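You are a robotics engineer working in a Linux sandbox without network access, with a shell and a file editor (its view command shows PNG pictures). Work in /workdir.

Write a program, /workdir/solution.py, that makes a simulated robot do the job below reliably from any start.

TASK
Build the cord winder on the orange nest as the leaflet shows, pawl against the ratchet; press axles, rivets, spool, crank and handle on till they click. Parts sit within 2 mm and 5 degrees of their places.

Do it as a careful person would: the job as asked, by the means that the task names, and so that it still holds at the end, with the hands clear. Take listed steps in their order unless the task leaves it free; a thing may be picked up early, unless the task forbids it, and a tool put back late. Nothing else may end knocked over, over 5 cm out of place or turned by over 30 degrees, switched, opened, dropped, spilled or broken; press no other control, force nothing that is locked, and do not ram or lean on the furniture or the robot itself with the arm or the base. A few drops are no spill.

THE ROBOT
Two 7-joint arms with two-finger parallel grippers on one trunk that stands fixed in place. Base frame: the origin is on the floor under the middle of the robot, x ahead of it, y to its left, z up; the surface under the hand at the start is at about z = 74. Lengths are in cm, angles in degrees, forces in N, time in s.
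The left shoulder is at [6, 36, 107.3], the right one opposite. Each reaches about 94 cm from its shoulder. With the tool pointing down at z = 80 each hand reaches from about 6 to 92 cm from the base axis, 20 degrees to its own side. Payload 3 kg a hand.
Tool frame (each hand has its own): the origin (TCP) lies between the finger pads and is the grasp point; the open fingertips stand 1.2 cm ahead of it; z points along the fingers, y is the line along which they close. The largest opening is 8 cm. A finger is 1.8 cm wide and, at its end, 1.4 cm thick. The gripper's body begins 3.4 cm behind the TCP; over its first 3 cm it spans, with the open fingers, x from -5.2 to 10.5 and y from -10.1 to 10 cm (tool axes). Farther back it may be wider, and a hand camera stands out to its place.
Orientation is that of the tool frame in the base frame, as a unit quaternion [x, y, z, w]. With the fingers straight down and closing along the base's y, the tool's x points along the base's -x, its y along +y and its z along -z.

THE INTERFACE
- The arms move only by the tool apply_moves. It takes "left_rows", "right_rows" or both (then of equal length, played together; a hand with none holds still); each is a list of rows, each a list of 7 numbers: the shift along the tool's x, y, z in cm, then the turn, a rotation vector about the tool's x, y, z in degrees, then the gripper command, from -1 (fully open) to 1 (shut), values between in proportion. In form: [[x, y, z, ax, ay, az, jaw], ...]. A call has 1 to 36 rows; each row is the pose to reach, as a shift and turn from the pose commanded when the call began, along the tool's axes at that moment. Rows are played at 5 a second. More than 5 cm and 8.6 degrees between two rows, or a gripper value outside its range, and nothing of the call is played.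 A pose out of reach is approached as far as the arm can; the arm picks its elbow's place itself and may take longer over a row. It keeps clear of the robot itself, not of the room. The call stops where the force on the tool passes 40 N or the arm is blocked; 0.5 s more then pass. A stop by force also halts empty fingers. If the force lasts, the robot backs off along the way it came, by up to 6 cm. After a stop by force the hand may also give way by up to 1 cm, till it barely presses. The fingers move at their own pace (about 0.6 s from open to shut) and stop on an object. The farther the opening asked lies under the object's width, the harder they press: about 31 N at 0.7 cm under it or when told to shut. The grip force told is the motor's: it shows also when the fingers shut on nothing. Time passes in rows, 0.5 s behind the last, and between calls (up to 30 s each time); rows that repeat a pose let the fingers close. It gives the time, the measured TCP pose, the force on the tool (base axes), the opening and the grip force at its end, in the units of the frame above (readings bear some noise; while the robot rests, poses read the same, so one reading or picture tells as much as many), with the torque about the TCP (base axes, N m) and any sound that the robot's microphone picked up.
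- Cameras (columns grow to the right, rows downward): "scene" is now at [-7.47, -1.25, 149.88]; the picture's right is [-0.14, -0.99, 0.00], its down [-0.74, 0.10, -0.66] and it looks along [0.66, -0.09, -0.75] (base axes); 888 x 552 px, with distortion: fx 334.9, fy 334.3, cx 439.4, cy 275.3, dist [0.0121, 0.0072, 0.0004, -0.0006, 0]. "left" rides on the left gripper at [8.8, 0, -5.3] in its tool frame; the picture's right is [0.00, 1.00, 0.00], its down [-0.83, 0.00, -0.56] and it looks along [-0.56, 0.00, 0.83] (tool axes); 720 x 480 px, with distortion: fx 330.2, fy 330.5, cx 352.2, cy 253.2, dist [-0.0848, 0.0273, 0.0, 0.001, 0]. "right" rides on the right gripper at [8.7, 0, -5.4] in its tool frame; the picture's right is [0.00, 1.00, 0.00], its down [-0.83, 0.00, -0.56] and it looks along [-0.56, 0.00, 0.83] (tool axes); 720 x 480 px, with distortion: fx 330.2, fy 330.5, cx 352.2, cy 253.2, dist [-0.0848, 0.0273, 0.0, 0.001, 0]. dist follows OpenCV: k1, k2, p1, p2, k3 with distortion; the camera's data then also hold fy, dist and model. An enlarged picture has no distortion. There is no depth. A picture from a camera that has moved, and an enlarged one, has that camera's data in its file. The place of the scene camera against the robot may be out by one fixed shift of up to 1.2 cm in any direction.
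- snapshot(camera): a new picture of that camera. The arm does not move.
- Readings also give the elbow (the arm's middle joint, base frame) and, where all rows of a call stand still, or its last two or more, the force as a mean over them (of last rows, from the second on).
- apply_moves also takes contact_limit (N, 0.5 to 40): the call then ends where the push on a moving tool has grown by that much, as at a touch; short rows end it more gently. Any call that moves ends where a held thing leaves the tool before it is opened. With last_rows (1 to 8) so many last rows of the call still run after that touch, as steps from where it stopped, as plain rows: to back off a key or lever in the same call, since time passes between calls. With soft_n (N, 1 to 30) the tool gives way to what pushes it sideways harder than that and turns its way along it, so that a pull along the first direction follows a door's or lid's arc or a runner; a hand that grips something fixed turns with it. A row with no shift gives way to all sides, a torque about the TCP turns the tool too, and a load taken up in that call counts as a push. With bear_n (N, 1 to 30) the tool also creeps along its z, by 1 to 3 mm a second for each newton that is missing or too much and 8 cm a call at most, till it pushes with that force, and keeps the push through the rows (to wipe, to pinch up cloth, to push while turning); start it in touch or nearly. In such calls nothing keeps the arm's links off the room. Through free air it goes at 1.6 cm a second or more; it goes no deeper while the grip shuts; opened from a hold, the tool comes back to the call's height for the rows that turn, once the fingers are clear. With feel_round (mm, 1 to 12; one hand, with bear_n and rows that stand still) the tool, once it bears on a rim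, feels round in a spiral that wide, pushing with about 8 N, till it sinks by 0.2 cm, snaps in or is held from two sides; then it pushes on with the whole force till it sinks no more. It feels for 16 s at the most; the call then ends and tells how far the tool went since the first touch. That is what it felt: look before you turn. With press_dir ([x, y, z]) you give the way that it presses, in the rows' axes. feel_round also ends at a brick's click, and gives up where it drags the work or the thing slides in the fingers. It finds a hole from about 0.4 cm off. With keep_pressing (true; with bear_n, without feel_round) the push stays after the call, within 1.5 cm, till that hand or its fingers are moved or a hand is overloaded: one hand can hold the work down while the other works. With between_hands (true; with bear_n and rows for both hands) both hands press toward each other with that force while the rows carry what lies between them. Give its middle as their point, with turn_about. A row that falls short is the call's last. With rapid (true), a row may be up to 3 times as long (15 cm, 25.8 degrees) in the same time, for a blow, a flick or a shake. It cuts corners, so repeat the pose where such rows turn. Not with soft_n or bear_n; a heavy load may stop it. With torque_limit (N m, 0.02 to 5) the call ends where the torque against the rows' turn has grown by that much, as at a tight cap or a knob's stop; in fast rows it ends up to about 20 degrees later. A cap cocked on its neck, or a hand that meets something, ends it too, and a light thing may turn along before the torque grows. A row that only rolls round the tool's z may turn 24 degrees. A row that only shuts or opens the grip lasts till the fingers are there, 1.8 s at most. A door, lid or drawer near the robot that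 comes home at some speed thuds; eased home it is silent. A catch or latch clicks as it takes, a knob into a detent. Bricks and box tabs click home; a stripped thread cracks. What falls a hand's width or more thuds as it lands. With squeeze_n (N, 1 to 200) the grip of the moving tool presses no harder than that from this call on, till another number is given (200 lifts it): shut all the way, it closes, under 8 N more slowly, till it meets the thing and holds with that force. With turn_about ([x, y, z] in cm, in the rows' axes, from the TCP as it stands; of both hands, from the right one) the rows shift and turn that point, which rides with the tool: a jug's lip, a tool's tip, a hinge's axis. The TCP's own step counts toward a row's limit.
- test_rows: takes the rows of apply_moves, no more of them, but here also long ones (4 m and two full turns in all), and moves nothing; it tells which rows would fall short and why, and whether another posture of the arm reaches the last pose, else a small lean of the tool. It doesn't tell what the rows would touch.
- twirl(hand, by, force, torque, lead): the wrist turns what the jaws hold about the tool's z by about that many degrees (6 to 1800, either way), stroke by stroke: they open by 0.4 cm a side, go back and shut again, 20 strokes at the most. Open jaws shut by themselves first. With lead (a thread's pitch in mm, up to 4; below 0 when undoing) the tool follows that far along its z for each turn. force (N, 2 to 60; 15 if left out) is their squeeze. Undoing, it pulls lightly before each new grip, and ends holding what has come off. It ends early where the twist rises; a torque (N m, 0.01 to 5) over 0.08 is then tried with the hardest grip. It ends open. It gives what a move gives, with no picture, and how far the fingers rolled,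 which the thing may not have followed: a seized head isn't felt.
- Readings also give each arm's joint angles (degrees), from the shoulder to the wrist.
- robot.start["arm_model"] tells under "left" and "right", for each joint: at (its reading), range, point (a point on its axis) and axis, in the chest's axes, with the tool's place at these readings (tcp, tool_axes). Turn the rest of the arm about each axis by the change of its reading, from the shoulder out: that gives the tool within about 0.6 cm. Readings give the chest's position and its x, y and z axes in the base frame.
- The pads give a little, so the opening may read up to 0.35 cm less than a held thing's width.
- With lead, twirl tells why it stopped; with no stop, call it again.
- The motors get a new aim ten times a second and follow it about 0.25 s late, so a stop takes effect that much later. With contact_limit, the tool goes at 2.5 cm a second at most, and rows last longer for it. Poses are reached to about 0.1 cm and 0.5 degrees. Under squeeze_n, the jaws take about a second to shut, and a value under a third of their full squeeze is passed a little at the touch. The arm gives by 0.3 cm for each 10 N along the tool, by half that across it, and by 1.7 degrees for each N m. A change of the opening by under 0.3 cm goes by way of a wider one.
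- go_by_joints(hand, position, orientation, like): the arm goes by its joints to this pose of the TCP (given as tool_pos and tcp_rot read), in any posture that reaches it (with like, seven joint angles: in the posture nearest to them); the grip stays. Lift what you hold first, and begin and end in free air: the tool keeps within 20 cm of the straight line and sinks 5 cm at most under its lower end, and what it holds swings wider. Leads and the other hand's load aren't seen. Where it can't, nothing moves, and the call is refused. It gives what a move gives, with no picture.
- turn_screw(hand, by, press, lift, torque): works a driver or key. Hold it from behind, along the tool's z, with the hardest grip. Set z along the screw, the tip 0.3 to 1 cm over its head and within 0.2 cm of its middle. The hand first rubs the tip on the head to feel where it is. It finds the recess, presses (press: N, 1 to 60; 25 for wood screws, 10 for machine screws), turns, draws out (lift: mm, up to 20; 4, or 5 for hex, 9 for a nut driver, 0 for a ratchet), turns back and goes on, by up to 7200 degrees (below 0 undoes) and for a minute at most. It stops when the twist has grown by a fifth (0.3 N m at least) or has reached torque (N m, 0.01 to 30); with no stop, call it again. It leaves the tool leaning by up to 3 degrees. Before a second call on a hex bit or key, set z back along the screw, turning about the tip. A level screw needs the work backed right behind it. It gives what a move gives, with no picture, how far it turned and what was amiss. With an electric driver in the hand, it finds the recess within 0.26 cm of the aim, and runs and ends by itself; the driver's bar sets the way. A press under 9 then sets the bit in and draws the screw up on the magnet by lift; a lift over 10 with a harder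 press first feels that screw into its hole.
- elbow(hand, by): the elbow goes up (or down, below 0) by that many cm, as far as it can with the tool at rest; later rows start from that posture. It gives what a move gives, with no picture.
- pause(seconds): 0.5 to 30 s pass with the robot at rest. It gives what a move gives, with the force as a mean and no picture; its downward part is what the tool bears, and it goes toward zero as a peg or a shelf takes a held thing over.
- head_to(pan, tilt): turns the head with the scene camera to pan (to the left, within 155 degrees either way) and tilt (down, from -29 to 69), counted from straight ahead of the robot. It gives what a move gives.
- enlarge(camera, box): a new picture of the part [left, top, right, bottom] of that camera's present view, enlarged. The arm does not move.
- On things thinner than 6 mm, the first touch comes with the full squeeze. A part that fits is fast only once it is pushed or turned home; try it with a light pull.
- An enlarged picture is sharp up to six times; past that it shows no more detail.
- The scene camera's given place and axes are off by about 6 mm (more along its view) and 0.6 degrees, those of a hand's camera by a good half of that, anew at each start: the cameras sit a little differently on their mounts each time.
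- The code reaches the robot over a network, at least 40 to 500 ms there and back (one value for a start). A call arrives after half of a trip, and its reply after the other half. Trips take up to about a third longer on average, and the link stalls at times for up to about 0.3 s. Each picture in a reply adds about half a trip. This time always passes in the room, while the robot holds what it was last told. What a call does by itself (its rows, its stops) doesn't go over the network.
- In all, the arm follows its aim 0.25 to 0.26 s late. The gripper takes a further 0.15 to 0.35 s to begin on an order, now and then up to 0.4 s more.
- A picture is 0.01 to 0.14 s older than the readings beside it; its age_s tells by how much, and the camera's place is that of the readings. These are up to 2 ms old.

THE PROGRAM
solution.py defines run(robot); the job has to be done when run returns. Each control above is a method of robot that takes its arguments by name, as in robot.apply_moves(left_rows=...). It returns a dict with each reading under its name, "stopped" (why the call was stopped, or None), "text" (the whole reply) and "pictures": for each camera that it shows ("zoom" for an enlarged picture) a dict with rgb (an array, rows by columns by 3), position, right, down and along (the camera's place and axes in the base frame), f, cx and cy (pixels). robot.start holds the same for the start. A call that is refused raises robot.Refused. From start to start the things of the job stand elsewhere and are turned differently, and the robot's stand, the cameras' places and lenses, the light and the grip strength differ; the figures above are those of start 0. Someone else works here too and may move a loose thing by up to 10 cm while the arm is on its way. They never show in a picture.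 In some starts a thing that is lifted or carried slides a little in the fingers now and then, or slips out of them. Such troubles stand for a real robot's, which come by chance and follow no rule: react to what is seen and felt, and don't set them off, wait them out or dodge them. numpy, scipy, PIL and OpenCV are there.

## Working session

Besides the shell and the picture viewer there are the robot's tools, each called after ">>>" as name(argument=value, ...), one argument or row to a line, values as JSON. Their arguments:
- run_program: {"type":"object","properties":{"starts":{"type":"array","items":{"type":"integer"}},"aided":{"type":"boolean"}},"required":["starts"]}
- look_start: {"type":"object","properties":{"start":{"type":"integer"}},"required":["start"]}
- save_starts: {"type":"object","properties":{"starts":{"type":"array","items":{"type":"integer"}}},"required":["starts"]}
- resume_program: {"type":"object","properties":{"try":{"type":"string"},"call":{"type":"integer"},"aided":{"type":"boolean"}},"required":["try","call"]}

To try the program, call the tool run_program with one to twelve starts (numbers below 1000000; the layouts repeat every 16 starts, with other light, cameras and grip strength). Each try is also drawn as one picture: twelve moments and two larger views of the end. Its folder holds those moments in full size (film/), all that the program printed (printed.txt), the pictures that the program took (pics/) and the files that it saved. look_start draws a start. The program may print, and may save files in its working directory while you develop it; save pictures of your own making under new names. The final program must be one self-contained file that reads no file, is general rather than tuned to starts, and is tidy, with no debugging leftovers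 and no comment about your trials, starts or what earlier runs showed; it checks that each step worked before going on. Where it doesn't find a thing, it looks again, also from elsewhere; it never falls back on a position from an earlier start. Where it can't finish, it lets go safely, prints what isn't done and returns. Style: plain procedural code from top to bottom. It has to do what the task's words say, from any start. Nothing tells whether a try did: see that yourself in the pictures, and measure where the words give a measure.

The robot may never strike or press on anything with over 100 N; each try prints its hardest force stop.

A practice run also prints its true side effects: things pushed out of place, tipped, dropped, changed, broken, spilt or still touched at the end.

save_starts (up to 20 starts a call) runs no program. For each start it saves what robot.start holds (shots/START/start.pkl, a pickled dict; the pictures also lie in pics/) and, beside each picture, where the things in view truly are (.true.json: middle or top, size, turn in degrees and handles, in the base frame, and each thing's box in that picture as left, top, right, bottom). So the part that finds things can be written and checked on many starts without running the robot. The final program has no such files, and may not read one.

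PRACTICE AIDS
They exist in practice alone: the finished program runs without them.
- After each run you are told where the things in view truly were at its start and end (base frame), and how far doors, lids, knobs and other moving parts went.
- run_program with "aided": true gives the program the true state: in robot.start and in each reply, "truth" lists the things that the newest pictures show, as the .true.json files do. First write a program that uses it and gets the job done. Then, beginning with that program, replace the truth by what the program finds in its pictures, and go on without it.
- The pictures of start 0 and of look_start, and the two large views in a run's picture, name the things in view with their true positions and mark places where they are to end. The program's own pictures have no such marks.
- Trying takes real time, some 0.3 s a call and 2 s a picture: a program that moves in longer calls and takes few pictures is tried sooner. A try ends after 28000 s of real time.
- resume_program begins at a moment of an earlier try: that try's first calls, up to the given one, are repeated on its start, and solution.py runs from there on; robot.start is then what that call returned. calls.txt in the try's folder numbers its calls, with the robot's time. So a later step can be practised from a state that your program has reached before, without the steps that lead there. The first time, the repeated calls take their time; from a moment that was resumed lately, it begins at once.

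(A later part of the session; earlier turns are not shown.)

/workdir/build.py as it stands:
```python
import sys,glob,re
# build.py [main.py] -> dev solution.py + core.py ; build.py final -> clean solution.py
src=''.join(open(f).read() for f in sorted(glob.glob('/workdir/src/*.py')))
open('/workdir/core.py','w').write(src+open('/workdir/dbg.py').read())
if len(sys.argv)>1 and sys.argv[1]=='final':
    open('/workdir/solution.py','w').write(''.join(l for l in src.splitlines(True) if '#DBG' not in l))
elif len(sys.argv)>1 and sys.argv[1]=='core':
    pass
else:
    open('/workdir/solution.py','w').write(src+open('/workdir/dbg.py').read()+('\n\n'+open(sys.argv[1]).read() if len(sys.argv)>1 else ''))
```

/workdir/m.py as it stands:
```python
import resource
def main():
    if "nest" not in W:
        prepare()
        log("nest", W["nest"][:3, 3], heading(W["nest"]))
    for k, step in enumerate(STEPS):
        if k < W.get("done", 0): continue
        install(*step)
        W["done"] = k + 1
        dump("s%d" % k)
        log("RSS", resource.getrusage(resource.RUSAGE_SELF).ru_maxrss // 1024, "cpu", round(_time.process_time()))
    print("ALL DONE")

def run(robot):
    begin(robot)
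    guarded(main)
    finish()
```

```bash
cd /workdir && cat src/20_calib.py src/30_see.py src/33_room.py
```

```text
# ---------------------------------------------------------------- the nest and the cameras' mounts

def orange(rgb):
    hue, saturation, value = cv2.split(cv2.cvtColor(rgb, cv2.COLOR_RGB2HSV))
    return (hue >= 4) & (hue <= 16) & (saturation > 90) & (value > 70)


def nest_in(view):
    """The rough frame of the nest in a picture, x along it to the right, or None."""
    frame = shift(62, 0, W["table"] + PLATE)
    rgb, seen, points = top_view(view, frame, (32, 45), 0.2)
    mask = cv2.morphologyEx((orange(rgb) & seen).astype(np.uint8), cv2.MORPH_OPEN, np.ones((5, 5)))
    mask = cv2.morphologyEx(mask, cv2.MORPH_CLOSE, np.ones((7, 7)))
    best = None
    for contour in cv2.findContours(mask, cv2.RETR_EXTERNAL, cv2.CHAIN_APPROX_SIMPLE)[0]:
        middle, size, angle = cv2.minAreaRect(contour)
        if size[0] < size[1]:
            size, angle = size[::-1], angle + 90
        misfit = abs(size[0] * 0.2 - 20) + abs(size[1] * 0.2 - 9.8) + 5 * (1 - cv2.contourArea(contour) * 0.04 / 196)
        if misfit < 5 and (best is None or misfit < best[0]):
            best = misfit, frame @ shift(points[0, 0] + [middle[0] * 0.2, middle[1] * 0.2, 0]) \
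                @ spin(wrap(angle + 90, 180) - 90)


def find_nest():
    for hand in SIDE:
        park(hand)
    nest = nest_in(shoot("scene"))
    for hand, y in (("right", -10), ("left", 10), ("right", -30), ("left", 30)):
        if nest is None:
            nest = nest_in(look(hand, tool_frame([52, y, W["table"] + 32])))
            park(hand)
    if nest is None:
        raise Trouble("the orange nest is not to be seen")
    return nest


def screw_in(view, point, reach):
    """The pixel of the middle of the nest's screw near a point, or None."""
    cell = 0.025
    rgb, seen, points = top_view(view, shift(point), (reach + 0.5, reach + 0.5), cell)
    radius = np.hypot(*np.meshgrid(np.arange(-20, 21) * cell, np.arange(-20, 21) * cell))
    washer = np.clip((0.3 - radius) / 0.04 + 0.5, 0, 1) - 0.8 * np.clip((0.11 - radius) / 0.04 + 0.5, 0, 1)
    match = cv2.matchTemplate(rgb[..., 2].astype(np.float32), washer.astype(np.float32), cv2.TM_CCOEFF_NORMED)
    _, score, _, (x, y) = cv2.minMaxLoc(match[1:-1, 1:-1])
    near = match[y:y + 3, x:x + 3]
    if score < 0.75 or near.max() > score or not seen[y:y + 42, x:x + 42].all():
        return None
    fine = [(a - c) / (2 * (a - 2 * b + c)) * cell for a, b, c in (near[1], near[:, 1])]
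    return project(view, point + points[y + 21, x + 21] + [*fine, 0])


def calibrate(nest):
    """Looks at the nest's screws from many sides, and so finds the nest and the cameras' true mounts."""
    views, guesses = [], [nest]
    for hand in SIDE:
        own = []
        for yaw, pitch, aside, over in ((0, 20, 0, 6), (-50, 8, 0, 6), (0, -12, 0, 6), (0, 0, 10, 18), (0, 0, -10, 0),
                                        (50, 0, 0, 6), (100, 12, 0, 6), (160, 25, 0, 6), (180, 0, 10, 20)):
            for lean in (pitch, pitch + 8, pitch - 8, pitch + 16, pitch - 16):
                T = viewpoint(nest[:3, 3] + [0, aside * SIDE[hand], 0], 29, -yaw * SIDE[hand], lean, over)
                if reachable(hand, T, 2):
                    own.append(look(hand, T, nest[:3, 3], 12))
                    guesses += [guess for guess in [nest_in(own[-1])] if guess is not None]
                    nest = shift(np.median([guess[:3, 3] for guess in guesses], 0)) \
                        @ spin(np.median([heading(guess) for guess in guesses]))
                    break
        park(hand)
        terms = np.vstack([np.c_[np.eye(3), view["given"][:3, :3]] for view in own] + [np.eye(3, 6) * 0.05])
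        gaps = np.r_[np.ravel([view["tcp"] - view["given"][:3, 3] for view in own]), np.zeros(3)]
        found = np.linalg.lstsq(terms, gaps, rcond=None)[0]
        lens = LENS.copy()
        lens[:3, 3] = -LENS[:3, :3] @ found[3:]
        W["camera"][hand].update(shift=found[:3], lens=lens)
        views += own
    return fit_mounts(nest, views)


def fit_mounts(nest, views):
    def take(values):
        for hand, own in zip(SIDE, values[:12].reshape(2, 6)):
            W["camera"][hand]["error"] = shift(own[:3]) @ turn(own[3:])
        return shift(values[12:15]) @ nest @ spin(values[15])

    def misses(values):
        screws = apply(take(values), SCREWS)
        gaps = [(project(correct(view), screws[k]) - pixel) * 30 / view["f"] for view, k, pixel in sightings]
        return np.r_[np.ravel(gaps) / 0.012, values[:12] / 0.5, values[14] / 0.5]

    values = np.zeros(16)
    for reach, slack in ((2.0, 20), (0.4, 2)):
        screws = apply(take(values), SCREWS)
        sightings = [(view, k, screw_in(correct(view), screws[k], reach)) for view in views for k in range(4)]
        sightings = [sighting for sighting in sightings if sighting[2] is not None]
        if any(sum(view["camera"] == hand for view, _, _ in sightings) < 8 for hand in SIDE):
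            raise Trouble("the nest's screws are not to be seen")
        for scale in (slack, 2):
            values = least_squares(misses, values, loss="soft_l1", f_scale=scale).x
        log("calib", len(sightings), "rms mm", np.round(np.sqrt(np.mean(misses(values)[:-13] ** 2)) * 0.12, 3), np.round(values, 3))  #DBG
    return take(values)


# ---------------------------------------------------------------- telling parts from the bench

UNKNOWN, TABLE, TRAY, TRAY_SIDE, ORANGE, BUILT = range(6)


def ramp(value, middle, width):
    return np.clip((value - middle) / width, -1, 1)


def paint(image, view, pieces, frame, value, grow=0):
    """Fills the outlines of convex pieces in an image."""
    into_camera = inverse(view["T"]) @ frame
    for piece in pieces:
        local = apply(into_camera, piece)
        if local[:, 2].max() > 0.5:
            pixels = local[:, :2] / np.maximum(local[:, 2:], 0.5) * view["f"] + view["centre"]
            hull = cv2.convexHull(np.round(np.clip(pixels, -3e4, 3e4) * 16).astype(np.int32))
            cv2.fillConvexPoly(image, hull, value, shift=4)
            if grow:
                cv2.polylines(image, [hull], True, value, 2 * grow + 1, shift=4)
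    return image


def patch(view, point, radius, size):
    """A picture turned toward a point and cut down to its surroundings."""
    T = view["T"].copy()
    T[:3, :3] = swing(T[:3, 2], point - T[:3, 3])[:3, :3] @ T[:3, :3]
    cell = 2 * radius / size
    out = dict(view, T=T, f=np.linalg.norm(point - T[:3, 3]) / cell, centre=np.full(2, (size - 1) / 2), cell=cell)
    pixels = project(view, T[:3, 3] + rays(out, np.stack(np.meshgrid(np.arange(size), np.arange(size)), -1)))
    out["grain"] = max(1.0, out["f"] / view["f"])
    rgb = view["rgb"] if out["f"] > 0.6 * view["f"] else cv2.GaussianBlur(view["rgb"], (0, 0), 0.4 * view["f"] / out["f"])
    out["rgb"], out["seen"] = sample(rgb, pixels), in_picture(view, pixels)
    if "change" in view:
        out["change"] = sample(view["change"], pixels)
    return out


def backdrop(view, colour=None, but=None):
    """What each pixel would show without the parts sought, which pixels are hidden, and which show parts of a colour."""
    nest, shape = W["nest"], view["rgb"].shape[:2]
    grow = int(round(view.get("grain", 1) + 0.03 / view.get("cell", 0.1)))
    labels = np.zeros(shape, np.uint8)
    front = -27
    paint(labels, view, [block((x, x + 10.6), (y, y + (34 - front) / 6), [-PLATE])
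                         for x in np.arange(-53, 50, 10.5) for y in np.linspace(front, 34, 7)[:-1]], nest, TABLE)
    paint(labels, view, W.get("leaflet", []) + [block((-70, -44), (22, 40), (-PLATE, 0))], nest, UNKNOWN, grow)
    plates = [(NEST, ORANGE, ORANGE)] + [(tray, TRAY_SIDE, TRAY) for tray in TRAYS]
    for plate, side, top in sorted(plates, key=lambda p: -np.linalg.norm(apply(nest, p[0].mean(0)) - view["T"][:3, 3])):
        paint(labels, view, [plate], nest, TRAY_SIDE if top == TRAY else UNKNOWN, grow)
        inset = plate - np.sign(plate - plate.mean(0)) * np.array([1, 1, 0]) * (0.12 + grow * view.get("cell", 0.1))
        paint(labels, view, [inset[inset[:, 2] == 0] if top == TRAY else inset], nest, top)
    paint(labels, view, PINS + MARKS, nest, UNKNOWN, grow)
    hidden = np.uint8(~view["seen"]) if "seen" in view else np.zeros(shape, np.uint8)
    paint(hidden, view, OTHER_KIT + W.get("leaflet", []), nest, 1, grow)
    for (frame, opening), body in zip(view["hands"], ([], BODY)):
        paint(hidden, view, fingers(FINGER[0], opening), frame, 1, grow - 1)
        paint(hidden, view, [side for piece in FINGER[1:] for side in fingers(piece, opening)] + body, frame, 1, grow + 2)
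    alike = np.zeros(shape, np.uint8)
    for part in sorted(W["parts"], key=lambda part: "seat" in part):
        if part is not but and part["pose"] is not None:
            pieces = TOOTHED.get(part["kind"], SHAPE[part["kind"]])
            paint(labels, view, pieces, part["pose"], BUILT if "seat" in part else UNKNOWN, grow + 1)
            if COLOUR[part["kind"]] == colour:
                paint(alike, view, pieces, part["pose"], 1, grow + 1)
    return labels, hidden > 0, alike > 0


def local_mean(values, weights, view, radius):
    """The weighted mean of the values within about that many cm of each pixel."""
    step = max(1, int(radius / view.get("cell", 0.1) / 4))
    small = [cv2.resize(np.float32(a), None, fx=1 / step, fy=1 / step, interpolation=cv2.INTER_AREA)
             for a in (values * weights, weights)]
    top, bottom = (cv2.GaussianBlur(a, (0, 0), 4) + 0.01 * a.mean() for a in small)
    return cv2.resize(top / (bottom + 1e-9), values.shape[::-1])


def likeness(view, colour, but=None):
    """Adds to a picture how much each pixel speaks for a part of a colour (1) or against it (-1)."""
    labels, hidden, alike = backdrop(view, colour, but)
    red, green, blue = cv2.split(cv2.GaussianBlur(view["rgb"], (0, 0), 0.6) * np.float32(W["camera"][view["camera"]]["white"]))
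    bright = np.maximum(np.maximum(red, green), blue)
    norm = bright + 10
    teal, warm, lemon = ((green + blue) / 2 - red) / norm, (red - green) / norm, (green - blue) / norm
    maps = {"blue": np.minimum(ramp(0.45 * np.minimum(warm, 0) - lemon, 0.13, 0.05), ramp(bright, 35, 15)),
            "green": np.minimum(ramp(lemon, 0.12, 0.06), ramp(-warm, 0.14, 0.06)),
            "yellow": np.minimum(ramp(lemon - 0.45 * np.maximum(warm, 0), 0.16, 0.08), ramp(warm, -0.1, 0.05)),
            "red": np.minimum(ramp(warm, 0.27, 0.1), ramp(0.2 * warm - lemon, 0.0, 0.04))}
    coloured = np.max(list(maps.values()), 0)
    bare = (labels == TABLE) & ~hidden & (coloured < 0) & (teal > 0.06)
    usual = local_mean(teal, bare, view, 2.5)
    usual = local_mean(teal, bare & (teal > 0.8 * usual), view, 2.0) + 1e-3
    grey = (labels == TRAY) & ~hidden & (coloured < 0)
    shade = local_mean(bright, grey, view, 2.5)
    shade = bright / (local_mean(bright, grey & (abs(bright - shade) < 0.25 * shade), view, 2.0) + 1)
    dark = ramp(-bright / (local_mean(bright, bare, view, 2.0) + 1), -0.4, 0.12)
    plain = np.select([labels == TABLE, labels == TRAY, labels == ORANGE],
                      [np.maximum(ramp(-teal / usual, -0.55, 0.25), dark), np.maximum(ramp(-shade, -0.67, 0.2), ramp(shade, 1.3, 0.1)),
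                       ramp(-warm, -0.16, 0.08)], np.minimum(ramp(-np.maximum(teal, warm), -0.2, 0.1), 0))
    ray = rays(view, np.stack(np.meshgrid(*map(np.arange, labels.shape[::-1])), -1))
    slant = np.hypot(ray[..., 0], ray[..., 1]) / abs(ray[..., 2])
    maps["plain"] = np.where((coloured > 0) | ((labels == TRAY) & (slant < 0.25) & (plain < 0)), 0, plain)
    maps["steel"] = np.where(bare, np.maximum(maps["plain"], 0.6 * ramp(-teal / usual, -0.8, 0.12)), maps["plain"])
    maps["spool"] = np.maximum(maps["red"], np.where(labels == TRAY, np.maximum(ramp(shade, 1.15, 0.2), -0.2), maps["plain"]))
    maps["yellow"] = np.where(labels == ORANGE, np.maximum(maps["yellow"], ramp(lemon, 0.26, 0.08) * 0.5), maps["yellow"])
    wide = local_mean(teal, bare & (teal > 0.95 * local_mean(teal, bare, view, 6)), view, 5) + 1e-3
    maps["clear"] = np.where((labels == TABLE) & (coloured < 0) & (slant > 0.4), ramp(-teal / wide, -0.76, 0.15), 0)
    like, change = maps[colour], view.get("change", 0) * (labels == BUILT)
    if colour in ("blue", "green", "yellow", "red"):
        like = np.where(alike, np.minimum(like, change), like)
    elif "change" in view:
        like = np.where(labels == BUILT, change, like)
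    view.update(like=np.float32(like * ~hidden), free=np.float32(~hidden), open=~hidden & (labels != TRAY) & (labels != ORANGE))


def mark_change(view, before):
    """Adds to a picture how much each pixel differs from an earlier picture taken at the same place."""
    height, width = view["rgb"].shape[:2]
    pixels = np.stack(np.meshgrid(np.arange(width), np.arange(height)), -1)
    earlier = sample(before["rgb"], project(before, on_plane(view, pixels, W["nest"][2, 3] + 2)))
    now, then = (np.log(cv2.GaussianBlur(np.float32(rgb), (0, 0), 0.8) + 20) for rgb in (view["rgb"], earlier))
    then += np.median((now - then)[::4, ::4], (0, 1))
    near = np.ones((5, 5), np.uint8)
    gaps = now - np.clip(now, cv2.erode(then, near), cv2.dilate(then, near))
    view["change"] = np.float32(ramp(abs(gaps).max(-1), 0.22, 0.12))


def set_white(views):
    """Takes the trays as grey for each hand's camera."""
    for hand in SIDE:
        greys = np.vstack([view["rgb"][(backdrop(view)[0] == TRAY) & (view["rgb"].max(-1) < 250)][::20]
                           for view in views if view["camera"] == hand])
        grey = np.median(greys / (greys.mean(1, keepdims=True) + 1), 0)
        W["camera"][hand]["white"] = grey.mean() / grey


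def find_leaflet(views):
    """The leaflet as a sloping board, in the frame of the nest."""
    frame, votes, counts = W["nest"] @ shift(0, 25, -PLATE), 0, 0
    for view in views:
        rgb, seen, points = top_view(view, frame, (36, 8), 0.2)
        red, green, blue = cv2.split(rgb * np.float32(W["camera"][view["camera"]]["white"]))
        seen &= project(view, apply(frame, points))[..., 1] < 330
        votes, counts = votes + seen * ((green + blue) / 2 - red < 0.1 * (blue + 10)), counts + seen
    evidence = np.where(counts > 0, np.where(votes > 0.9 * counts, 1.0, -1.0), 0)
    x, y = points[0, :, 0], points[:, 0, 1]
    best = (-1e9,)
    for slope in np.arange(-0.2, 0.201, 0.01):
        for foot in np.arange(-5, 4, 0.1):
            behind = y[:, None] - foot - slope * x
            columns = (evidence * ((behind > 0) & (behind < 2))).sum(0) - (evidence * ((behind < 0) & (behind > -1))).sum(0)
            sums = np.convolve(columns, np.ones(210), "valid")
            best = max(best, (sums.max(), slope, foot, x[sums.argmax()] + 21))
    _, slope, foot, middle = best
    board = shift(middle, 25 + foot + slope * middle, -PLATE) @ spin(np.degrees(np.arctan(slope)))
    W["board"] = W["nest"] @ board @ turn([-LEAFLET_LEAN, 0, 0])
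    W["leaflet"] = [apply(board @ turn([-LEAFLET_LEAN, 0, 0]), block((x, x + 11), (-0.2, 1), (0, 9))) for x in (-22, -11, 0, 11)] \
        + [apply(board, block((x, x + 11), (-0.6, 12), [0])) for x in (-22, -11, 0, 11)]


# ---------------------------------------------------------------- room to move in

def cells(points):
    """Where points lie in the maps of the bench, which have cells of 1 mm."""
    index = np.clip(((points[..., :2] - [19.95, -75.05]) * 10).astype(np.int32), 0, [999, 1499])
    return index[..., 0], index[..., 1]


def map_ground():
    """The heights of the table and of all that is fixed, with both leaflets; the bench ends on the right and behind."""
    nest, ground = W["nest"], np.full((1000, 1500), W["table"], np.float32)
    for piece in [NEST, *TRAYS, *OTHER_KIT, *PINS]:
        corners = apply(nest, piece)
        cv2.fillConvexPoly(ground, cv2.convexHull(np.stack(cells(corners)[::-1], -1)), corners[:, 2].max())
    x, y = 20 + np.arange(1000)[:, None] / 10, np.arange(1500) / 10 - 75
    for board in (W["board"], nest @ OTHER_LEAFLET):
        along, normal, _, foot = board[:3].T
        slope = foot[2] - ((x - foot[0] + 0.5) * normal[0] + (y - foot[1]) * normal[1]) / normal[2]
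        within = abs((x - foot[0]) * along[0] + (y - foot[1]) * along[1]) < 21.6
        ground = np.maximum(ground, np.minimum(slope, W["table"] + 32) * within)
    W["ground"] = np.float32(np.where((y < nest[1, 3] - 57) | (x > nest[0, 3] + 42), 200, ground))


def relief(but=None, margins=(0.1, 0.2, 0.4, 0.8, 1.5), but_kind=None):
    """The heights of everything on the bench, widened by each of the margins."""
    heights = W["ground"].copy()
    for part in W["parts"]:
        if part is not but and part["kind"] != but_kind and part["pose"] is not None and "hand" not in part:
            points = apply(part["pose"], SKIN[part["kind"]])
            np.maximum.at(heights, cells(points), points[:, 2])
    return {margin: cv2.dilate(heights, cv2.getStructuringElement(cv2.MORPH_ELLIPSE, (int(20 * margin) + 1,) * 2))
            for margin in margins}


def headroom(points, heights):
    return (points[..., 2] - heights[cells(points)]).min(-1)


def bulk(hand):
    """Points on a gripper and on what it holds, in the frame of the tool."""
    part = held(hand)
    load = [apply(inverse(part["grip"]), SKIN[part["kind"]][::7])] if part else []
    return np.vstack([gripper_skin(width_of(hand))] + load)


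def gap_between(points, others):
    return min(cKDTree(others).query(points, distance_upper_bound=6)[0].min(), 6)


def way_is_free(hand, A, B, room):
    """Whether the way by the joints from A to B passes over everything and clear of the other hand."""
    start, end = posture(hand, A, 3), posture(hand, B, 3)
    if start is None or end is None:
        return False
    stations = [start] + route(hand, start, end)
    way = np.vstack([np.linspace(a, b, 3 + int(np.abs(b - a).max() / 6)) for a, b in zip(stations, stations[1:])])
    own, other = bulk(hand)[::2], apply(tool(OTHER[hand]), bulk(OTHER[hand])[::2])
    points = np.vstack([apply(arm_frames(hand, joints)[0], own) for joints in way])
    return headroom(points, room[1.5]) > (2 if held(hand) else 1.2) and gap_between(points, other) > 1.5


def go(hand, T, room=None):
    """Takes a tool to a pose in free air, over whatever is in the way."""
    room, here = room or relief(), W["aim"][hand]
    for rise in (0, 2, 4, 6, 9, 12, 16, 22, 30):
        height = min(here[2, 3], T[2, 3]) + rise
        A, B = (shift(0, 0, max(height - end[2, 3], 0)) @ end for end in (here, T))
        if way_is_free(hand, A, B, room):
            if A[2, 3] > here[2, 3] + 0.05:
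                move(hand, A)
            travel(hand, B)
            if B[2, 3] > T[2, 3] + 0.05:
                travel(hand, T)
            return
    raise Trouble("the hand finds no free way")


def hover(hand, T, room):
    """Takes a tool to the lowest pose over a given one at which it is still clear of everything."""
    T = T.copy()
    while headroom(apply(T, bulk(hand)), room[1.5]) < 2.3 and T[2, 3] < W["table"] + 40:
        T[2, 3] += 0.3
    park(OTHER[hand], go)
    go(hand, T, room)
    return T


def set_jaws(hand, opening, **options):
    """Opens or shuts a gripper where it is."""
    if opening != W["opening"][hand]:
        play(hand, [W["aim"][hand]] * 2, [opening] * 2, **options)
```

```bash
cd /workdir && cat src/35_fit.py src/37_inspect.py
```

```text
# ---------------------------------------------------------------- fitting shapes to pictures

FLAT = np.eye(6)[[0, 1, 5]]
LEVEL = np.eye(6)[[0, 1, 2, 5]]
FINE = (0.15, 0.1, 0.07, 0.05)

# The ways in which a part may lie other than upright: how far it is tipped, and which of its sides is then down.
LYING = {"case": [], "cover": [], "crank": [(25, -90), (90, -9), (90, -171), (162, 90)], "pawl": [(90, 35), (90, -157), (170, 118)]}
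LYING.update({kind: [(tilt, 0) for tilt in tilts] for kind, tilts in {
    "axle": (65, 95, 180), "rivet": (55, 90, 180), "blue": (30, 65, 117, 180), "yellow": (30, 70, 108, 180),
    "green": (30, 65, 180), "spacer": (35, 90), "spool": (35, 90, 180), "handle": (35, 90, 180)}.items()})
SIGHT_STEPS = 0.15 * np.arange(1, 13)[:, None] ** 1.4


def concealed(view, points):
    """Which points lie behind known things, as a camera sees them."""
    sight = view["T"][:3, 3] - points
    lines = points[:, None] + (sight / np.linalg.norm(sight, axis=1)[:, None])[:, None] * SIGHT_STEPS
    return (view["heights"][cells(lines)] > np.maximum(lines[..., 2], W["table"]) + 0.1).any(1)


def outline(view, pieces, pose, count):
    """Points on the visible outline of a shape, with their pixels and outward normals, and the shape's mask."""
    into_camera = inverse(view["T"]) @ pose
    mask, starts, ends = np.zeros(view["rgb"].shape[:2], np.uint8), [], []
    for piece in pieces:
        local = apply(into_camera, piece)
        pixels = local[:, :2] / local[:, 2:] * view["f"] + view["centre"]
        order = cv2.convexHull(np.float32(pixels), returnPoints=False)[:, 0]
        cv2.fillConvexPoly(mask, np.int32(np.round(pixels[order] * 16)), 1, shift=4)
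        starts.append(local[order])
        ends.append(local[np.r_[order[1:], order[0]]])
    starts, ends = np.vstack(starts), np.vstack(ends)
    runs = ends[:, :2] / ends[:, 2:] - starts[:, :2] / starts[:, 2:]
    lengths = np.linalg.norm(runs, axis=1) + 1e-12
    along = np.interp((np.arange(count) + 0.5) / count * lengths.sum(), np.r_[0, np.cumsum(lengths)], np.arange(len(runs) + 1))
    edge = along.astype(int)
    local = starts[edge] + (ends - starts)[edge] * (along - edge)[:, None]
    normals = runs[edge, ::-1] * [1, -1] / lengths[edge, None]
    pixels = local[:, :2] / local[:, 2:] * view["f"] + view["centre"]
    points = apply(view["T"], local)
    keep_these = (sample(mask, pixels + 2 * normals) == 0) & in_picture(view, pixels, 2) & ~concealed(view, points)
    return points[keep_these], pixels[keep_these], normals[keep_these], mask


def edge_offsets(view, pixels, normals, reach, sharp):
    """How far out from each outline point the picture shows the part's edge, in pixels, and how clearly."""
    span, width = int(np.ceil(reach / view["cell"])), max(2, int(round(min(reach, 0.22) / view["cell"])))
    lines = pixels[:, None] + normals[:, None] * (np.arange(-span - width, span + width) + 0.5)[:, None]
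    sums = np.pad(np.cumsum(sample(view["like"], lines, cv2.BORDER_CONSTANT), 1), ((0, 0), (1, 0))) / width
    inner, outer = sums[:, width:-width] - sums[:, :-2 * width], sums[:, 2 * width:] - sums[:, width:-width]
    response = np.sqrt(np.clip(inner + 0.05, 0, 1) * np.clip(0.05 - outer, 0, 1)) - 0.05
    if sharp:
        colours = sample(view["smooth"], lines)
        steps = np.linalg.norm(np.diff(colours, axis=1), axis=2)[:, width - 1:2 * span + width] * view["grain"]
        free = sample(view["free"], lines[:, width - 1:2 * span + width], cv2.BORDER_CONSTANT) > 0.99
        response = (0.6 * np.maximum(response, 0) + 0.4 + 0.1 * (inner - outer)) * steps / (steps + 0.4) * free
    offsets = np.arange(-span, span + 1)
    response = np.maximum(response, 0) * np.exp(-0.5 * (offsets / span) ** 2)
    best = np.clip(response.argmax(1), 1, 2 * span - 1)
    before, peak, after = (response[np.arange(len(best)), best + k] for k in (-1, 0, 1))
    return offsets[best] + np.clip((before - after) / (2 * (before - 2 * peak + after) - 1e-9), -1, 1), peak


def fit(kind, pose, views, reaches, freedom=np.eye(6), sharp=False, pieces=None):
    """Moves a pose till the shape's outline lies on the part's edges; freedom spans the shifts and turns allowed."""
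    pieces = pieces or SHAPE[kind]
    for reach in reaches:
        pivot, slopes, gaps, weights = apply(pose, MIDDLE[kind]), [], [], []
        for view in views:
            points, pixels, normals, _ = outline(view, pieces, pose, 100 + 25 * int(SIZE[kind]) + 12 * len(pieces))
            if len(points):
                offsets, clear = edge_offsets(view, pixels, normals, reach, sharp)
                depth = (points - view["T"][:3, 3]) @ view["T"][:3, 2]
                outward = np.c_[normals, -(normals * (pixels - view["centre"])).sum(1) / view["f"]] @ view["T"][:3, :3].T
                slopes.append(np.c_[outward, np.cross(points - pivot, outward) / SIZE[kind]] @ freedom.T)
                gaps.append(offsets * depth / view["f"])
                weights.append(clear)
        if not slopes:
            break
        slopes, gaps, weights = np.vstack(slopes), np.concatenate(gaps), np.concatenate(weights)
        step = np.zeros(len(freedom))
        for _ in range(3):
            trust = weights / (1 + ((gaps - slopes @ step) / (0.3 * reach)) ** 2)
            step = np.linalg.solve((slopes.T * trust) @ slopes + 0.3 * np.eye(len(step)), (slopes.T * trust) @ gaps)
        step = step @ freedom
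        pose = shift(pivot + step[:3]) @ turn(np.degrees(step[3:] / SIZE[kind])) @ shift(-pivot) @ pose
    return pose


def agreement(kind, pose, views, pieces=None):
    """How well a shape at a pose covers what looks like the part, and nothing else (0 to 1)."""
    body = apply(pose, SKIN[kind][::1 + len(SKIN[kind]) // 300])
    hits = misses = 1e-9
    for view in views:
        mask = paint(np.zeros(view["like"].shape, np.uint8), view, pieces or SHAPE[kind], pose, 1)
        near = cv2.dilate(mask, np.ones((2 * int(0.7 / view["cell"]) + 1,) * 2, np.uint8)) > mask
        inside = view["like"][mask > 0]
        against = np.maximum(-inside, 0).sum() - len(inside) * concealed(view, body).mean()
        hits += np.maximum(inside, 0).sum() * view["cell"] ** 2
        misses += (max(against, 0) + np.maximum(view["like"][near], 0).sum() + 0.05 * len(inside)) * view["cell"] ** 2
    return hits / (hits + misses)


def crispness(kind, pose, views, pieces=None):
    """How much of a shape's outline lies on sharp edges in the pictures (0 to 1)."""
    total, count = 0, 1e-9
    for view in views:
        _, pixels, normals, _ = outline(view, pieces or SHAPE[kind], pose, 400 if pieces else 200)
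        if len(pixels):
            lines = pixels[:, None] + normals[:, None] * np.arange(-4.5, 5)[:, None] * max(1, 0.02 / view["cell"])
            steps = np.linalg.norm(np.diff(sample(view["smooth"], lines), axis=1), axis=2)
            steps = np.maximum(steps[:, 3:6].max(1) - 0.7 * np.minimum(steps[:, 0], steps[:, -1]), 0)
            free = sample(view["free"], lines, cv2.BORDER_CONSTANT).min(1) > 0.99
            rarity = free / ((normals @ normals.T) ** 8).sum(1)
            total, count = total + rarity @ (steps ** 2 / (steps ** 2 + 0.15 ** 2)), count + rarity.sum()
    return total / count


def merit(kind, pose, views):
    return (agreement(kind, pose, views) + crispness(kind, pose, views)) / 2 - 0.3 * max(implausibility(kind, pose) - 0.1, 0)


def patches(kind, point, views, cell, slack=1.2, but=None):
    """The surroundings of a point in some pictures, prepared for the fit of a part."""
    radius = SIZE[kind] + slack + 0.6
    out = [patch(view, point, radius, int(2 * radius / cell)) for view in views]
    heights = relief(but, [0.1], "cover")[0.1]
    for view in out:
        likeness(view, COLOUR[kind], but)
        view["heights"] = heights
        view["smooth"] = cv2.GaussianBlur(np.sqrt(np.float32(view["rgb"])), (0, 0), 0.8 * view["grain"])
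    return out


def attitudes(kind):
    """For each way in which a part may lie, the upright one first, its turns about the vertical."""
    ways = []
    for tilt, side in [(0, 0)] + LYING[kind]:
        step = 10 if SIZE[kind] > 5 else 360 if kind in ROUND and tilt % 180 == 0 else 30
        ways.append([spin(angle) @ turn([0, tilt, 0]) @ spin(-side) for angle in range(0, 360, step)])
    return ways


def level_under(point):
    """The height of the table or the plate under a point."""
    x, y, _ = apply(inverse(W["nest"]), point)
    tops = [p[-1, 2] for p in (NEST, *TRAYS, OTHER_KIT[0]) if p[0, 0] < x < p[-1, 0] and p[0, 1] < y < p[-1, 1]]
    return W["nest"][2, 3] + max(tops, default=-PLATE)


def implausibility(kind, pose):
    """How far a pose sinks into the bench or floats over it, in cm."""
    points = apply(inverse(W["nest"]) @ pose, SKIN[kind])
    gaps = points[:, 2] + PLATE
    for piece in (NEST, *TRAYS, OTHER_KIT[0], *PINS):
        inset = np.array([0.1, 0.1, 0]) * (len(piece) > 8)
        outside = np.maximum(piece.min(0) + inset - points, points - piece.max(0) + inset)
        gaps = np.minimum(gaps, outside.max(1))
    return max(-gaps.min(), min(gaps.min(), 0.5))


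def settled(kind, pose):
    """The nearest pose in which a part rests on a level surface, on a face that lies under its middle."""
    middle, corners = apply(pose, MIDDLE[kind]), np.vstack(SHAPE[kind])
    faces = ConvexHull(apply(pose, corners) - middle).equations
    face = faces[np.argmin(faces[:, 3] / np.minimum(faces[:, 2], -1e-6))]
    pose = shift(middle) @ swing(face[:3], -UP) @ shift(-middle) @ pose
    return shift(0, 0, level_under(middle) - apply(pose, corners)[:, 2].min()) @ pose


def search(kind, point, views, tries=2, guess=None):
    """The likely poses of a part whose middle is near a point: one that stands upright, and the best for each way to lie."""
    def best(poses):
        return max(poses, key=lambda pose: merit(kind, pose, views))

    ways = [sorted((shift(point) @ attitude @ shift(-MIDDLE[kind]) for attitude in way), key=lambda pose: -agreement(kind, pose, views))
            for way in attitudes(kind)]
    standing = best([fit(kind, fit(kind, settled(kind, pose), views, (0.8, 0.5), FLAT), views, (0.3, 0.2), FLAT, True)
                     for pose in ways[0][:3 * tries]])
    poses = [standing] + [best([fit(kind, pose, views, (0.7, 0.4), LEVEL) for pose in way[:tries]]) for way in ways[1:]]
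    return [standing] + [fit(kind, fit(kind, pose, views, (0.5, 0.3)), views, (0.3, 0.2, 0.15), sharp=True)
                         for pose in poses + [guess] * (guess is not None)]


def likeliest(kind, poses, views):
    """The merit and the pose of the best of some poses, of which the first stands upright."""
    merits = [merit(kind, pose, views) + 0.05 * (k == 0) for k, pose in enumerate(poses)]
    log("merits", kind, [(round(tilt_of(pose)), round(float(m), 2)) for pose, m in zip(poses, merits)])  #DBG
    return max(merits), poses[np.argmax(merits)]


# ---------------------------------------------------------------- close looks

def sight_lines(point, radius, eye):
    """Points on the lines from round a point toward a camera."""
    across = unit(np.cross(eye - point, UP + 0.01)) * radius
    return np.array([point + across * side + unit(eye - point) * length
                     for side in (-1, 0, 1) for length in np.arange(radius + 0.3, 9, 0.3)])


def plan_views(hand, point, size, room, floor=7):
    """Three tool poses from which a hand's camera sees a point well, from different sides."""
    offers = []
    for yaw in range(-165, 180, 15):
        for pitch, over, price in ((0, 6, 0), (14, -6, 0.025), (-12, 8, 0.125)):
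            for distance in (16 + size, 19 + size, 23 + size):
                T = viewpoint(point, distance, yaw, pitch, over)
                points = apply(T, gripper_skin(8))
                if points[:, 2].min() > W["table"] + floor and headroom(points, room[1.5]) > 2:
                    eye = (T @ LENS)[:3, 3]
                    lines = sight_lines(point, 0.5 * min(size, 2), eye)
                    blocked = (room[0.1][cells(lines)] > lines[:, 2]).reshape(3, -1).any(1).mean()
                    if reach_left(hand, T) > 1.5:
                        offers.append((T, eye - point, 0.8 * blocked + price + distance / 40))
                    break
    chosen, sides = [], []
    while offers and len(chosen) < 3:
        worth = [min([angle_between(side, other) for other in sides] + [65]) / 65 - cost for _, side, cost in offers]
        T, side, _ = offers.pop(int(np.argmax(worth)))
        if posture(hand, T) is not None:
            chosen.append(T)
            sides.append(side)
    chosen.sort(key=lambda T: posture(hand, T)[6])
    rolls = [abs(posture(hand, T)[6] - joints_of(hand)[6]) for T in chosen]
    return chosen[::-1] if chosen and rolls[-1] < rolls[0] else chosen


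def nearer_hand(point):
    return min(SIDE, key=lambda hand: np.linalg.norm(point - W["shoulder"][hand]))


def take_views(hand, stations, point, radius):
    """Enlarged pictures of the surroundings of a point from some tool poses."""
    if len(stations) < 2:
        raise Trouble("a place cannot be seen from near")
    park(OTHER[hand], go)
    room, views = relief(), []
    for T in stations:
        go(hand, T, room)
        set_jaws(hand, 8.0)
        wait()
        views.append(shoot(hand, point, radius))
    return views


def close_views(part):
    point, size = middle_of(part), SIZE[part["kind"]]
    hand = nearer_hand(point)
    return take_views(hand, plan_views(hand, point, size, relief(part)), point, size + 1.8)


def nest_views():
    """Pictures of the nest, always from the same places, that show what has changed since the last finished step."""
    point = apply(W["nest"], [0, 0, 2.5])
    hand = nearer_hand(point)
    if "stations" not in W:
        W["stations"] = plan_views(hand, point, 6, relief(), 12)
    views = take_views(hand, W["stations"], point, 10)
    for view, before in zip(views, W.get("before", [])):
        mark_change(view, before)
    return views


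def rings_seen(views, pose, rings, upward=1):
    """How clearly the pictures show round holes, given as (middle, radius), in a face of a part."""
    angles = np.arange(24) * np.pi / 12
    circle, steps = np.c_[np.cos(angles), np.sin(angles), 0 * angles], [0]
    for view in views:
        for middle, radius in rings:
            if angle_between(pose[:3, 2] * upward, view["T"][:3, 3] - apply(pose, middle)) < 62:
                inner, outer = (sample(view["smooth"], project(view, apply(pose, middle + circle * (radius + side))))
                                for side in (-0.12, 0.12))
                steps.append(np.linalg.norm(np.median(inner / (outer + 1e-3), 0) - 1))
    return np.sum(steps) / max(len(steps) - 1, 1)


def right_way_round(kind, pose, views):
    """Tells by its holes which way round a part lies whose outline is much the same both ways."""
    if kind in ("case", "cover"):
        rings = [((*at, 0.95), 0.3) for at in BOSSES] if kind == "case" else [((*at, 2.7), r) for at, r in HOLES[:4]]
        log("ends", kind, [round(rings_seen(views, pose @ spin(angle), rings), 3) for angle in (0, 180)])  #DBG
        return max((pose, pose @ spin(180)), key=lambda way: rings_seen(views, way, rings))
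    if kind not in BORE and kind != "spacer":
        return pose
    over = pose @ shift(0, 0, HEIGHT[kind]) @ turn([180, 0, 0])
    if kind == "spacer":
        return min((pose, over), key=tilt_of)
    bores = [rings_seen(views, way, [((0, 0, 0), BORE[kind])], -1) for way in (pose, over)]
    log("bores", kind, np.round(bores, 3), round(tilt_of(pose)))  #DBG
    if max(bores) > 0.15:
        return (pose, over)[np.argmax(bores)]
    return pose if 60 < tilt_of(pose) < 120 and max(bores) == 0 else min((pose, over), key=tilt_of)


def squared(pose):
    """The pose of a round part, turned about its axis so that grips come level and in line with the plates."""
    x, y, _ = (W["nest"][:3, 0] if abs(pose[2, 2]) > 0.9995 else UP) @ pose[:3, :3]
    return pose @ spin(np.degrees(np.arctan2(y, x)))


def fit_teeth(kind, pose, views, freedom):
    """The pose of a gear, with its teeth where the pictures show them; other parts stay as they are."""
    if kind not in TOOTHED:
        return pose
    shares = np.arange(6) / 6
    scores = [agreement(kind, pose @ spin(share * PITCH[kind]), views, TOOTHED[kind]) for share in shares]
    pose = pose @ spin(np.angle(np.exp(2j * np.pi * shares) @ scores) / (2 * np.pi) * PITCH[kind])
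    return fit(kind, pose, views, FINE, freedom, True, TOOTHED[kind])


def pinion_phase(pose, views):
    """The pose of the yellow gear, turned by whole ratchet teeth so that its pinion lies as the pictures show it."""
    angles, wave = np.arange(280) * 2 * np.pi / 280, 0
    ring = apply(pose, np.c_[1.03 * np.cos(angles), 1.03 * np.sin(angles), np.full(280, 1.28)])
    for view in views:
        hidden = paint(np.zeros(view["like"].shape, np.uint8), view, [rod(0.75, 1.3, 3.7)], pose, 1)
        shade = sample(view["smooth"], project(view, ring))[:, :2].sum(1)
        shade = shade - ndimage.uniform_filter1d(shade, 20, mode="wrap")
        wave += (np.clip(shade, -2, 2) * (sample(hidden, project(view, ring)) == 0)) @ np.exp(14j * (angles - np.pi / 2))
    return pose @ spin(max(np.arange(8) * PITCH["yellow"], key=lambda angle: np.real(wave * np.exp(-14j * np.radians(angle)))))


def fine_patches(part, point, views):
    return patches(part["kind"], point, views, 0.012 + 0.003 * SIZE[part["kind"]], 0.2, part)


def measure(part, views):
    """The pose of a part that lies near its last known place, and how well the worst picture agrees with it."""
    kind = part["kind"]
    rough = patches(kind, middle_of(part), views, 0.03 + 0.004 * SIZE[kind], but=part)
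    poses = search(kind, middle_of(part), rough, 3, part["pose"])
    fine = fine_patches(part, apply(likeliest(kind, poses, rough)[1], MIDDLE[kind]), views)
    poses = [fit(kind, pose, fine, FINE, np.eye(6) if k else LEVEL, True) for k, pose in enumerate(poses)]
    pose = likeliest(kind, poses, fine)[1]
    resting = fit(kind, settled(kind, pose), fine, FINE, FLAT, True)
    rests = abs(apply(resting, SKIN[kind]) - apply(pose, SKIN[kind]))[:, 2].max() < 0.25 and implausibility(kind, resting) < 0.1
    pose = right_way_round(kind, resting if rests else pose, fine)
    if kind in ROUND:
        pose = fit_teeth(kind, squared(pose), fine, FLAT if rests else np.eye(6))
    if kind == "yellow":
        pose = pinion_phase(pose, fine)
    part["fine"] = fine  #DBG
    return pose, min([merit(kind, pose, [view]) for view in fine if abs(view["like"]).mean() > 0.2], default=0)
```

```bash
cd /workdir && cat src/40_survey.py
```

```text
# ---------------------------------------------------------------- finding the parts

def lumps(views):
    """The points of each lump that all pictures agree to be like a part, largest first."""
    cell, heights = 0.2, np.arange(0.25, 9.5 if "change" in views[0] else 4.3, 0.4)
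    pros, cons = np.zeros((2, len(heights), 331, 501), np.float32)
    for view in views:
        if view["like"].max() > 0:
            for layer, height in enumerate(heights):
                frame = W["nest"] @ shift(0, -3, height - PLATE)
                corners = np.float32([[0, 0], [500, 0], [0, 330], [500, 330]])
                toward = apply(inverse(view["T"]) @ frame, np.c_[corners[:3] * cell - [50, 33], np.zeros(3)])
                camera = np.array([[view["f"], 0, view["centre"][0]], [0, view["f"], view["centre"][1]], [0, 0, 1]])
                warp = camera @ np.c_[(toward[1] - toward[0]) / 500, (toward[2] - toward[0]) / 330, toward[0]]
                like = view["like"] if height > PLATE else view["like"] * view["open"]
                seen = cv2.warpPerspective(like, warp, (501, 331), flags=cv2.INTER_LINEAR | cv2.WARP_INVERSE_MAP)
                pros[layer] += np.maximum(seen, 0)
                cons[layer] += np.maximum(-seen, 0)
    labels = ndimage.label((pros > 1.5) & (pros > min(4, len(views) / 2) * cons), np.ones((3, 3, 3)))[0]
    found = []
    for index, box in enumerate(ndimage.find_objects(labels)):
        layers, rows, columns = (np.argwhere(labels[box] == index + 1) + [axis.start for axis in box]).T
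        points = apply(W["nest"], np.c_[columns * cell - 50, rows * cell - 36, heights[layers] - PLATE])
        if len(points) >= 6:
            found.append(points)
    return sorted(found, key=len, reverse=True)


def best_views(views, point, count=4):
    """The pictures that show a point best, from different sides."""
    chosen = []
    usable = [view for view in views if in_picture(view, project(view, point), 8)
              and sample(view["free"], project(view, point[None]))[0] > 0.5]

    def worth(view):
        ray = point - view["T"][:3, 3]
        apart = min([angle_between(ray, point - other["T"][:3, 3]) for other in chosen] + [45])
        return apart / 45 - np.linalg.norm(ray) / 40 - 0.5 * (angle_between(ray, -UP) < 15)

    while usable and len(chosen) < count:
        chosen.append(usable.pop(int(np.argmax([worth(view) for view in usable]))))
    return chosen


def lacking(kind):
    return [part for part in W["parts"] if part["kind"] == kind and part["pose"] is None]


def halves(points):
    """The two ends of a lump that may be two parts in touch."""
    along = (points - points.mean(0))[:, :2]
    along = along @ np.linalg.eigh(along.T @ along)[1][:, 1]
    return [half for half in (points[along < 0], points[along > 0]) if len(half) > 10]


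def readings(points, kinds, views):
    """The best merit and middle of a lump, and its merit and pose as a part of each kind that it may be."""
    point, volume = points.mean(0), len(points) * 0.016
    own, offers = best_views(views, point), {}
    for kind in kinds:
        least, most = VOLUME[kind]
        if least < volume < most and len(own) > 1:
            point[2] = level_under(point) + MIDDLE[kind][2] if kind in ("case", "cover") else points[:, 2].mean()
            near = patches(kind, point, own, 0.05 + 0.005 * SIZE[kind])
            offers[kind] = likeliest(kind, search(kind, point, near), near)
    if not offers:
        return 0, point, offers
    kind = max(offers, key=lambda name: offers[name][0])
    return offers[kind][0], apply(offers[kind][1], MIDDLE[kind]), offers


def identify(views, kinds, colour):
    """Gives the lumps of one colour to those parts of some kinds that have no known place."""
    kinds = [kind for kind in kinds if lacking(kind)]
    if not kinds:
        return
    for view in views:
        likeness(view, colour)
    wanted, found = [part for kind in kinds for part in lacking(kind)], lumps(views)[:sum(COUNT[kind] for kind in kinds) + 7]
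    places = [readings(points, kinds, views) for points in found]
    if sum(place[0] > 0.8 for place in places) < len(wanted):
        places += [readings(half, kinds, views) for points, place in zip(found, places) if place[0] < 0.8 for half in halves(points)]
    places = sorted([place for place in places if place[0] > 0], key=lambda place: -place[0])
    places = [offers for k, (_, middle, offers) in enumerate(places)
              if all(np.linalg.norm(middle - other) > 1 for _, other, _ in places[:k])]
    gains = np.array([[max(offers.get(part["kind"], [0])[0] - 0.4, 0) for offers in places] for part in wanted])
    for row, column in zip(*linear_sum_assignment(gains, maximize=True)):
        if gains[row, column] > 0:
            wanted[row]["score"], wanted[row]["pose"] = places[column][wanted[row]["kind"]]


def survey():
    """Pictures of the whole bench, from other places each time."""
    views, askew = [], (1, 0, -1)[W["searches"] % 3]
    for hand in SIDE:
        park(OTHER[hand])
        for ahead, aside, yaw, pitch in ((-20, 32, 0, 0), (-20, 10, 0, 0), (0, 10, 0, 0), (0, 32, 0, 0),
                                         (12, 32, 180, -12), (12, 10, 180, -12), (-6, 10, 180, -12), (-6, 32, 180, -12)):
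            facing = max(12 * askew - yaw, -184) * SIDE[hand]
            T = tool_frame(W["nest"][:3, 3] + [ahead - 3 * askew, aside * SIDE[hand], 22], facing, pitch)
            while reach_left(hand, T) < 2 and T[0, 3] > 40:
                T[0, 3] -= 1
            if reachable(hand, T):
                views.append(look(hand, T))
    return views


def find_parts(views):
    for kinds, colour in ((["blue"], "blue"), (["green"], "green"), (["yellow", "spacer"], "yellow"),
                          (["handle"], "red"), (["case"], "plain"), (["spool"], "spool"), (["cover"], "clear"),
                          (["crank", "pawl", "rivet", "axle"], "plain")):
        identify(views, kinds, colour)


VOLUME = {"case": (30, 400), "cover": (60, 900), "blue": (5, 80), "green": (4, 60), "yellow": (5, 60), "spacer": (0.09, 5),
          "spool": (10, 120), "handle": (1, 20), "crank": (1.5, 40), "pawl": (0.2, 9), "rivet": (0.09, 6), "axle": (0.09, 6)}
```

```bash
cd /workdir && python3 build.py m.py && python3 -c "import ast;ast.parse(open('solution.py').read())" && cp -r src src_bak12 && cat brief.py
```

```text
import re,glob,sys
for d in sorted(glob.glob('runs/%03d_*'%int(sys.argv[1]))):
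    out=[]
    for l in open(d+'/log.txt'):
        l=l[l.index(']')+2:].strip() if ']' in l else l.strip()
        w=l.split()
        if not w: continue
        if w[0]=='PICK': out.append(w[1]+':'+w[2][0])
        elif w[0]=='LOWER': out.append('L%s%s'%(w[2],'+' if w[3]=='True' else ''))
        elif w[0]=='SITS' and w[1] in('crank','pawl'): out.append('yaw'+re.search(r'\] (\S+)',l)[1])
        elif w[0]=='CHECKPOINT': out.append('|')
        elif w[0]=='TROUBLE': out.append('!!'+l[16:70])
        elif w[0]=='LOCATE' and float(w[2])<0.55: out.append('?%s%s'%(w[1],w[2]))
        elif w[0]=='FOUND' and 'MISSING' in l: out.append('MISSING:'+','.join(w[i-1] for i in range(len(w)) if w[i]=='MISSING'))
        elif w[0]=='FOUND': out.append('found')
        elif w[0] in('HANDOVER','DRAG','PUSH','SET','REFUSED'): out.append(w[0].lower())
    print(d[5:],' '.join(out)); print()
```

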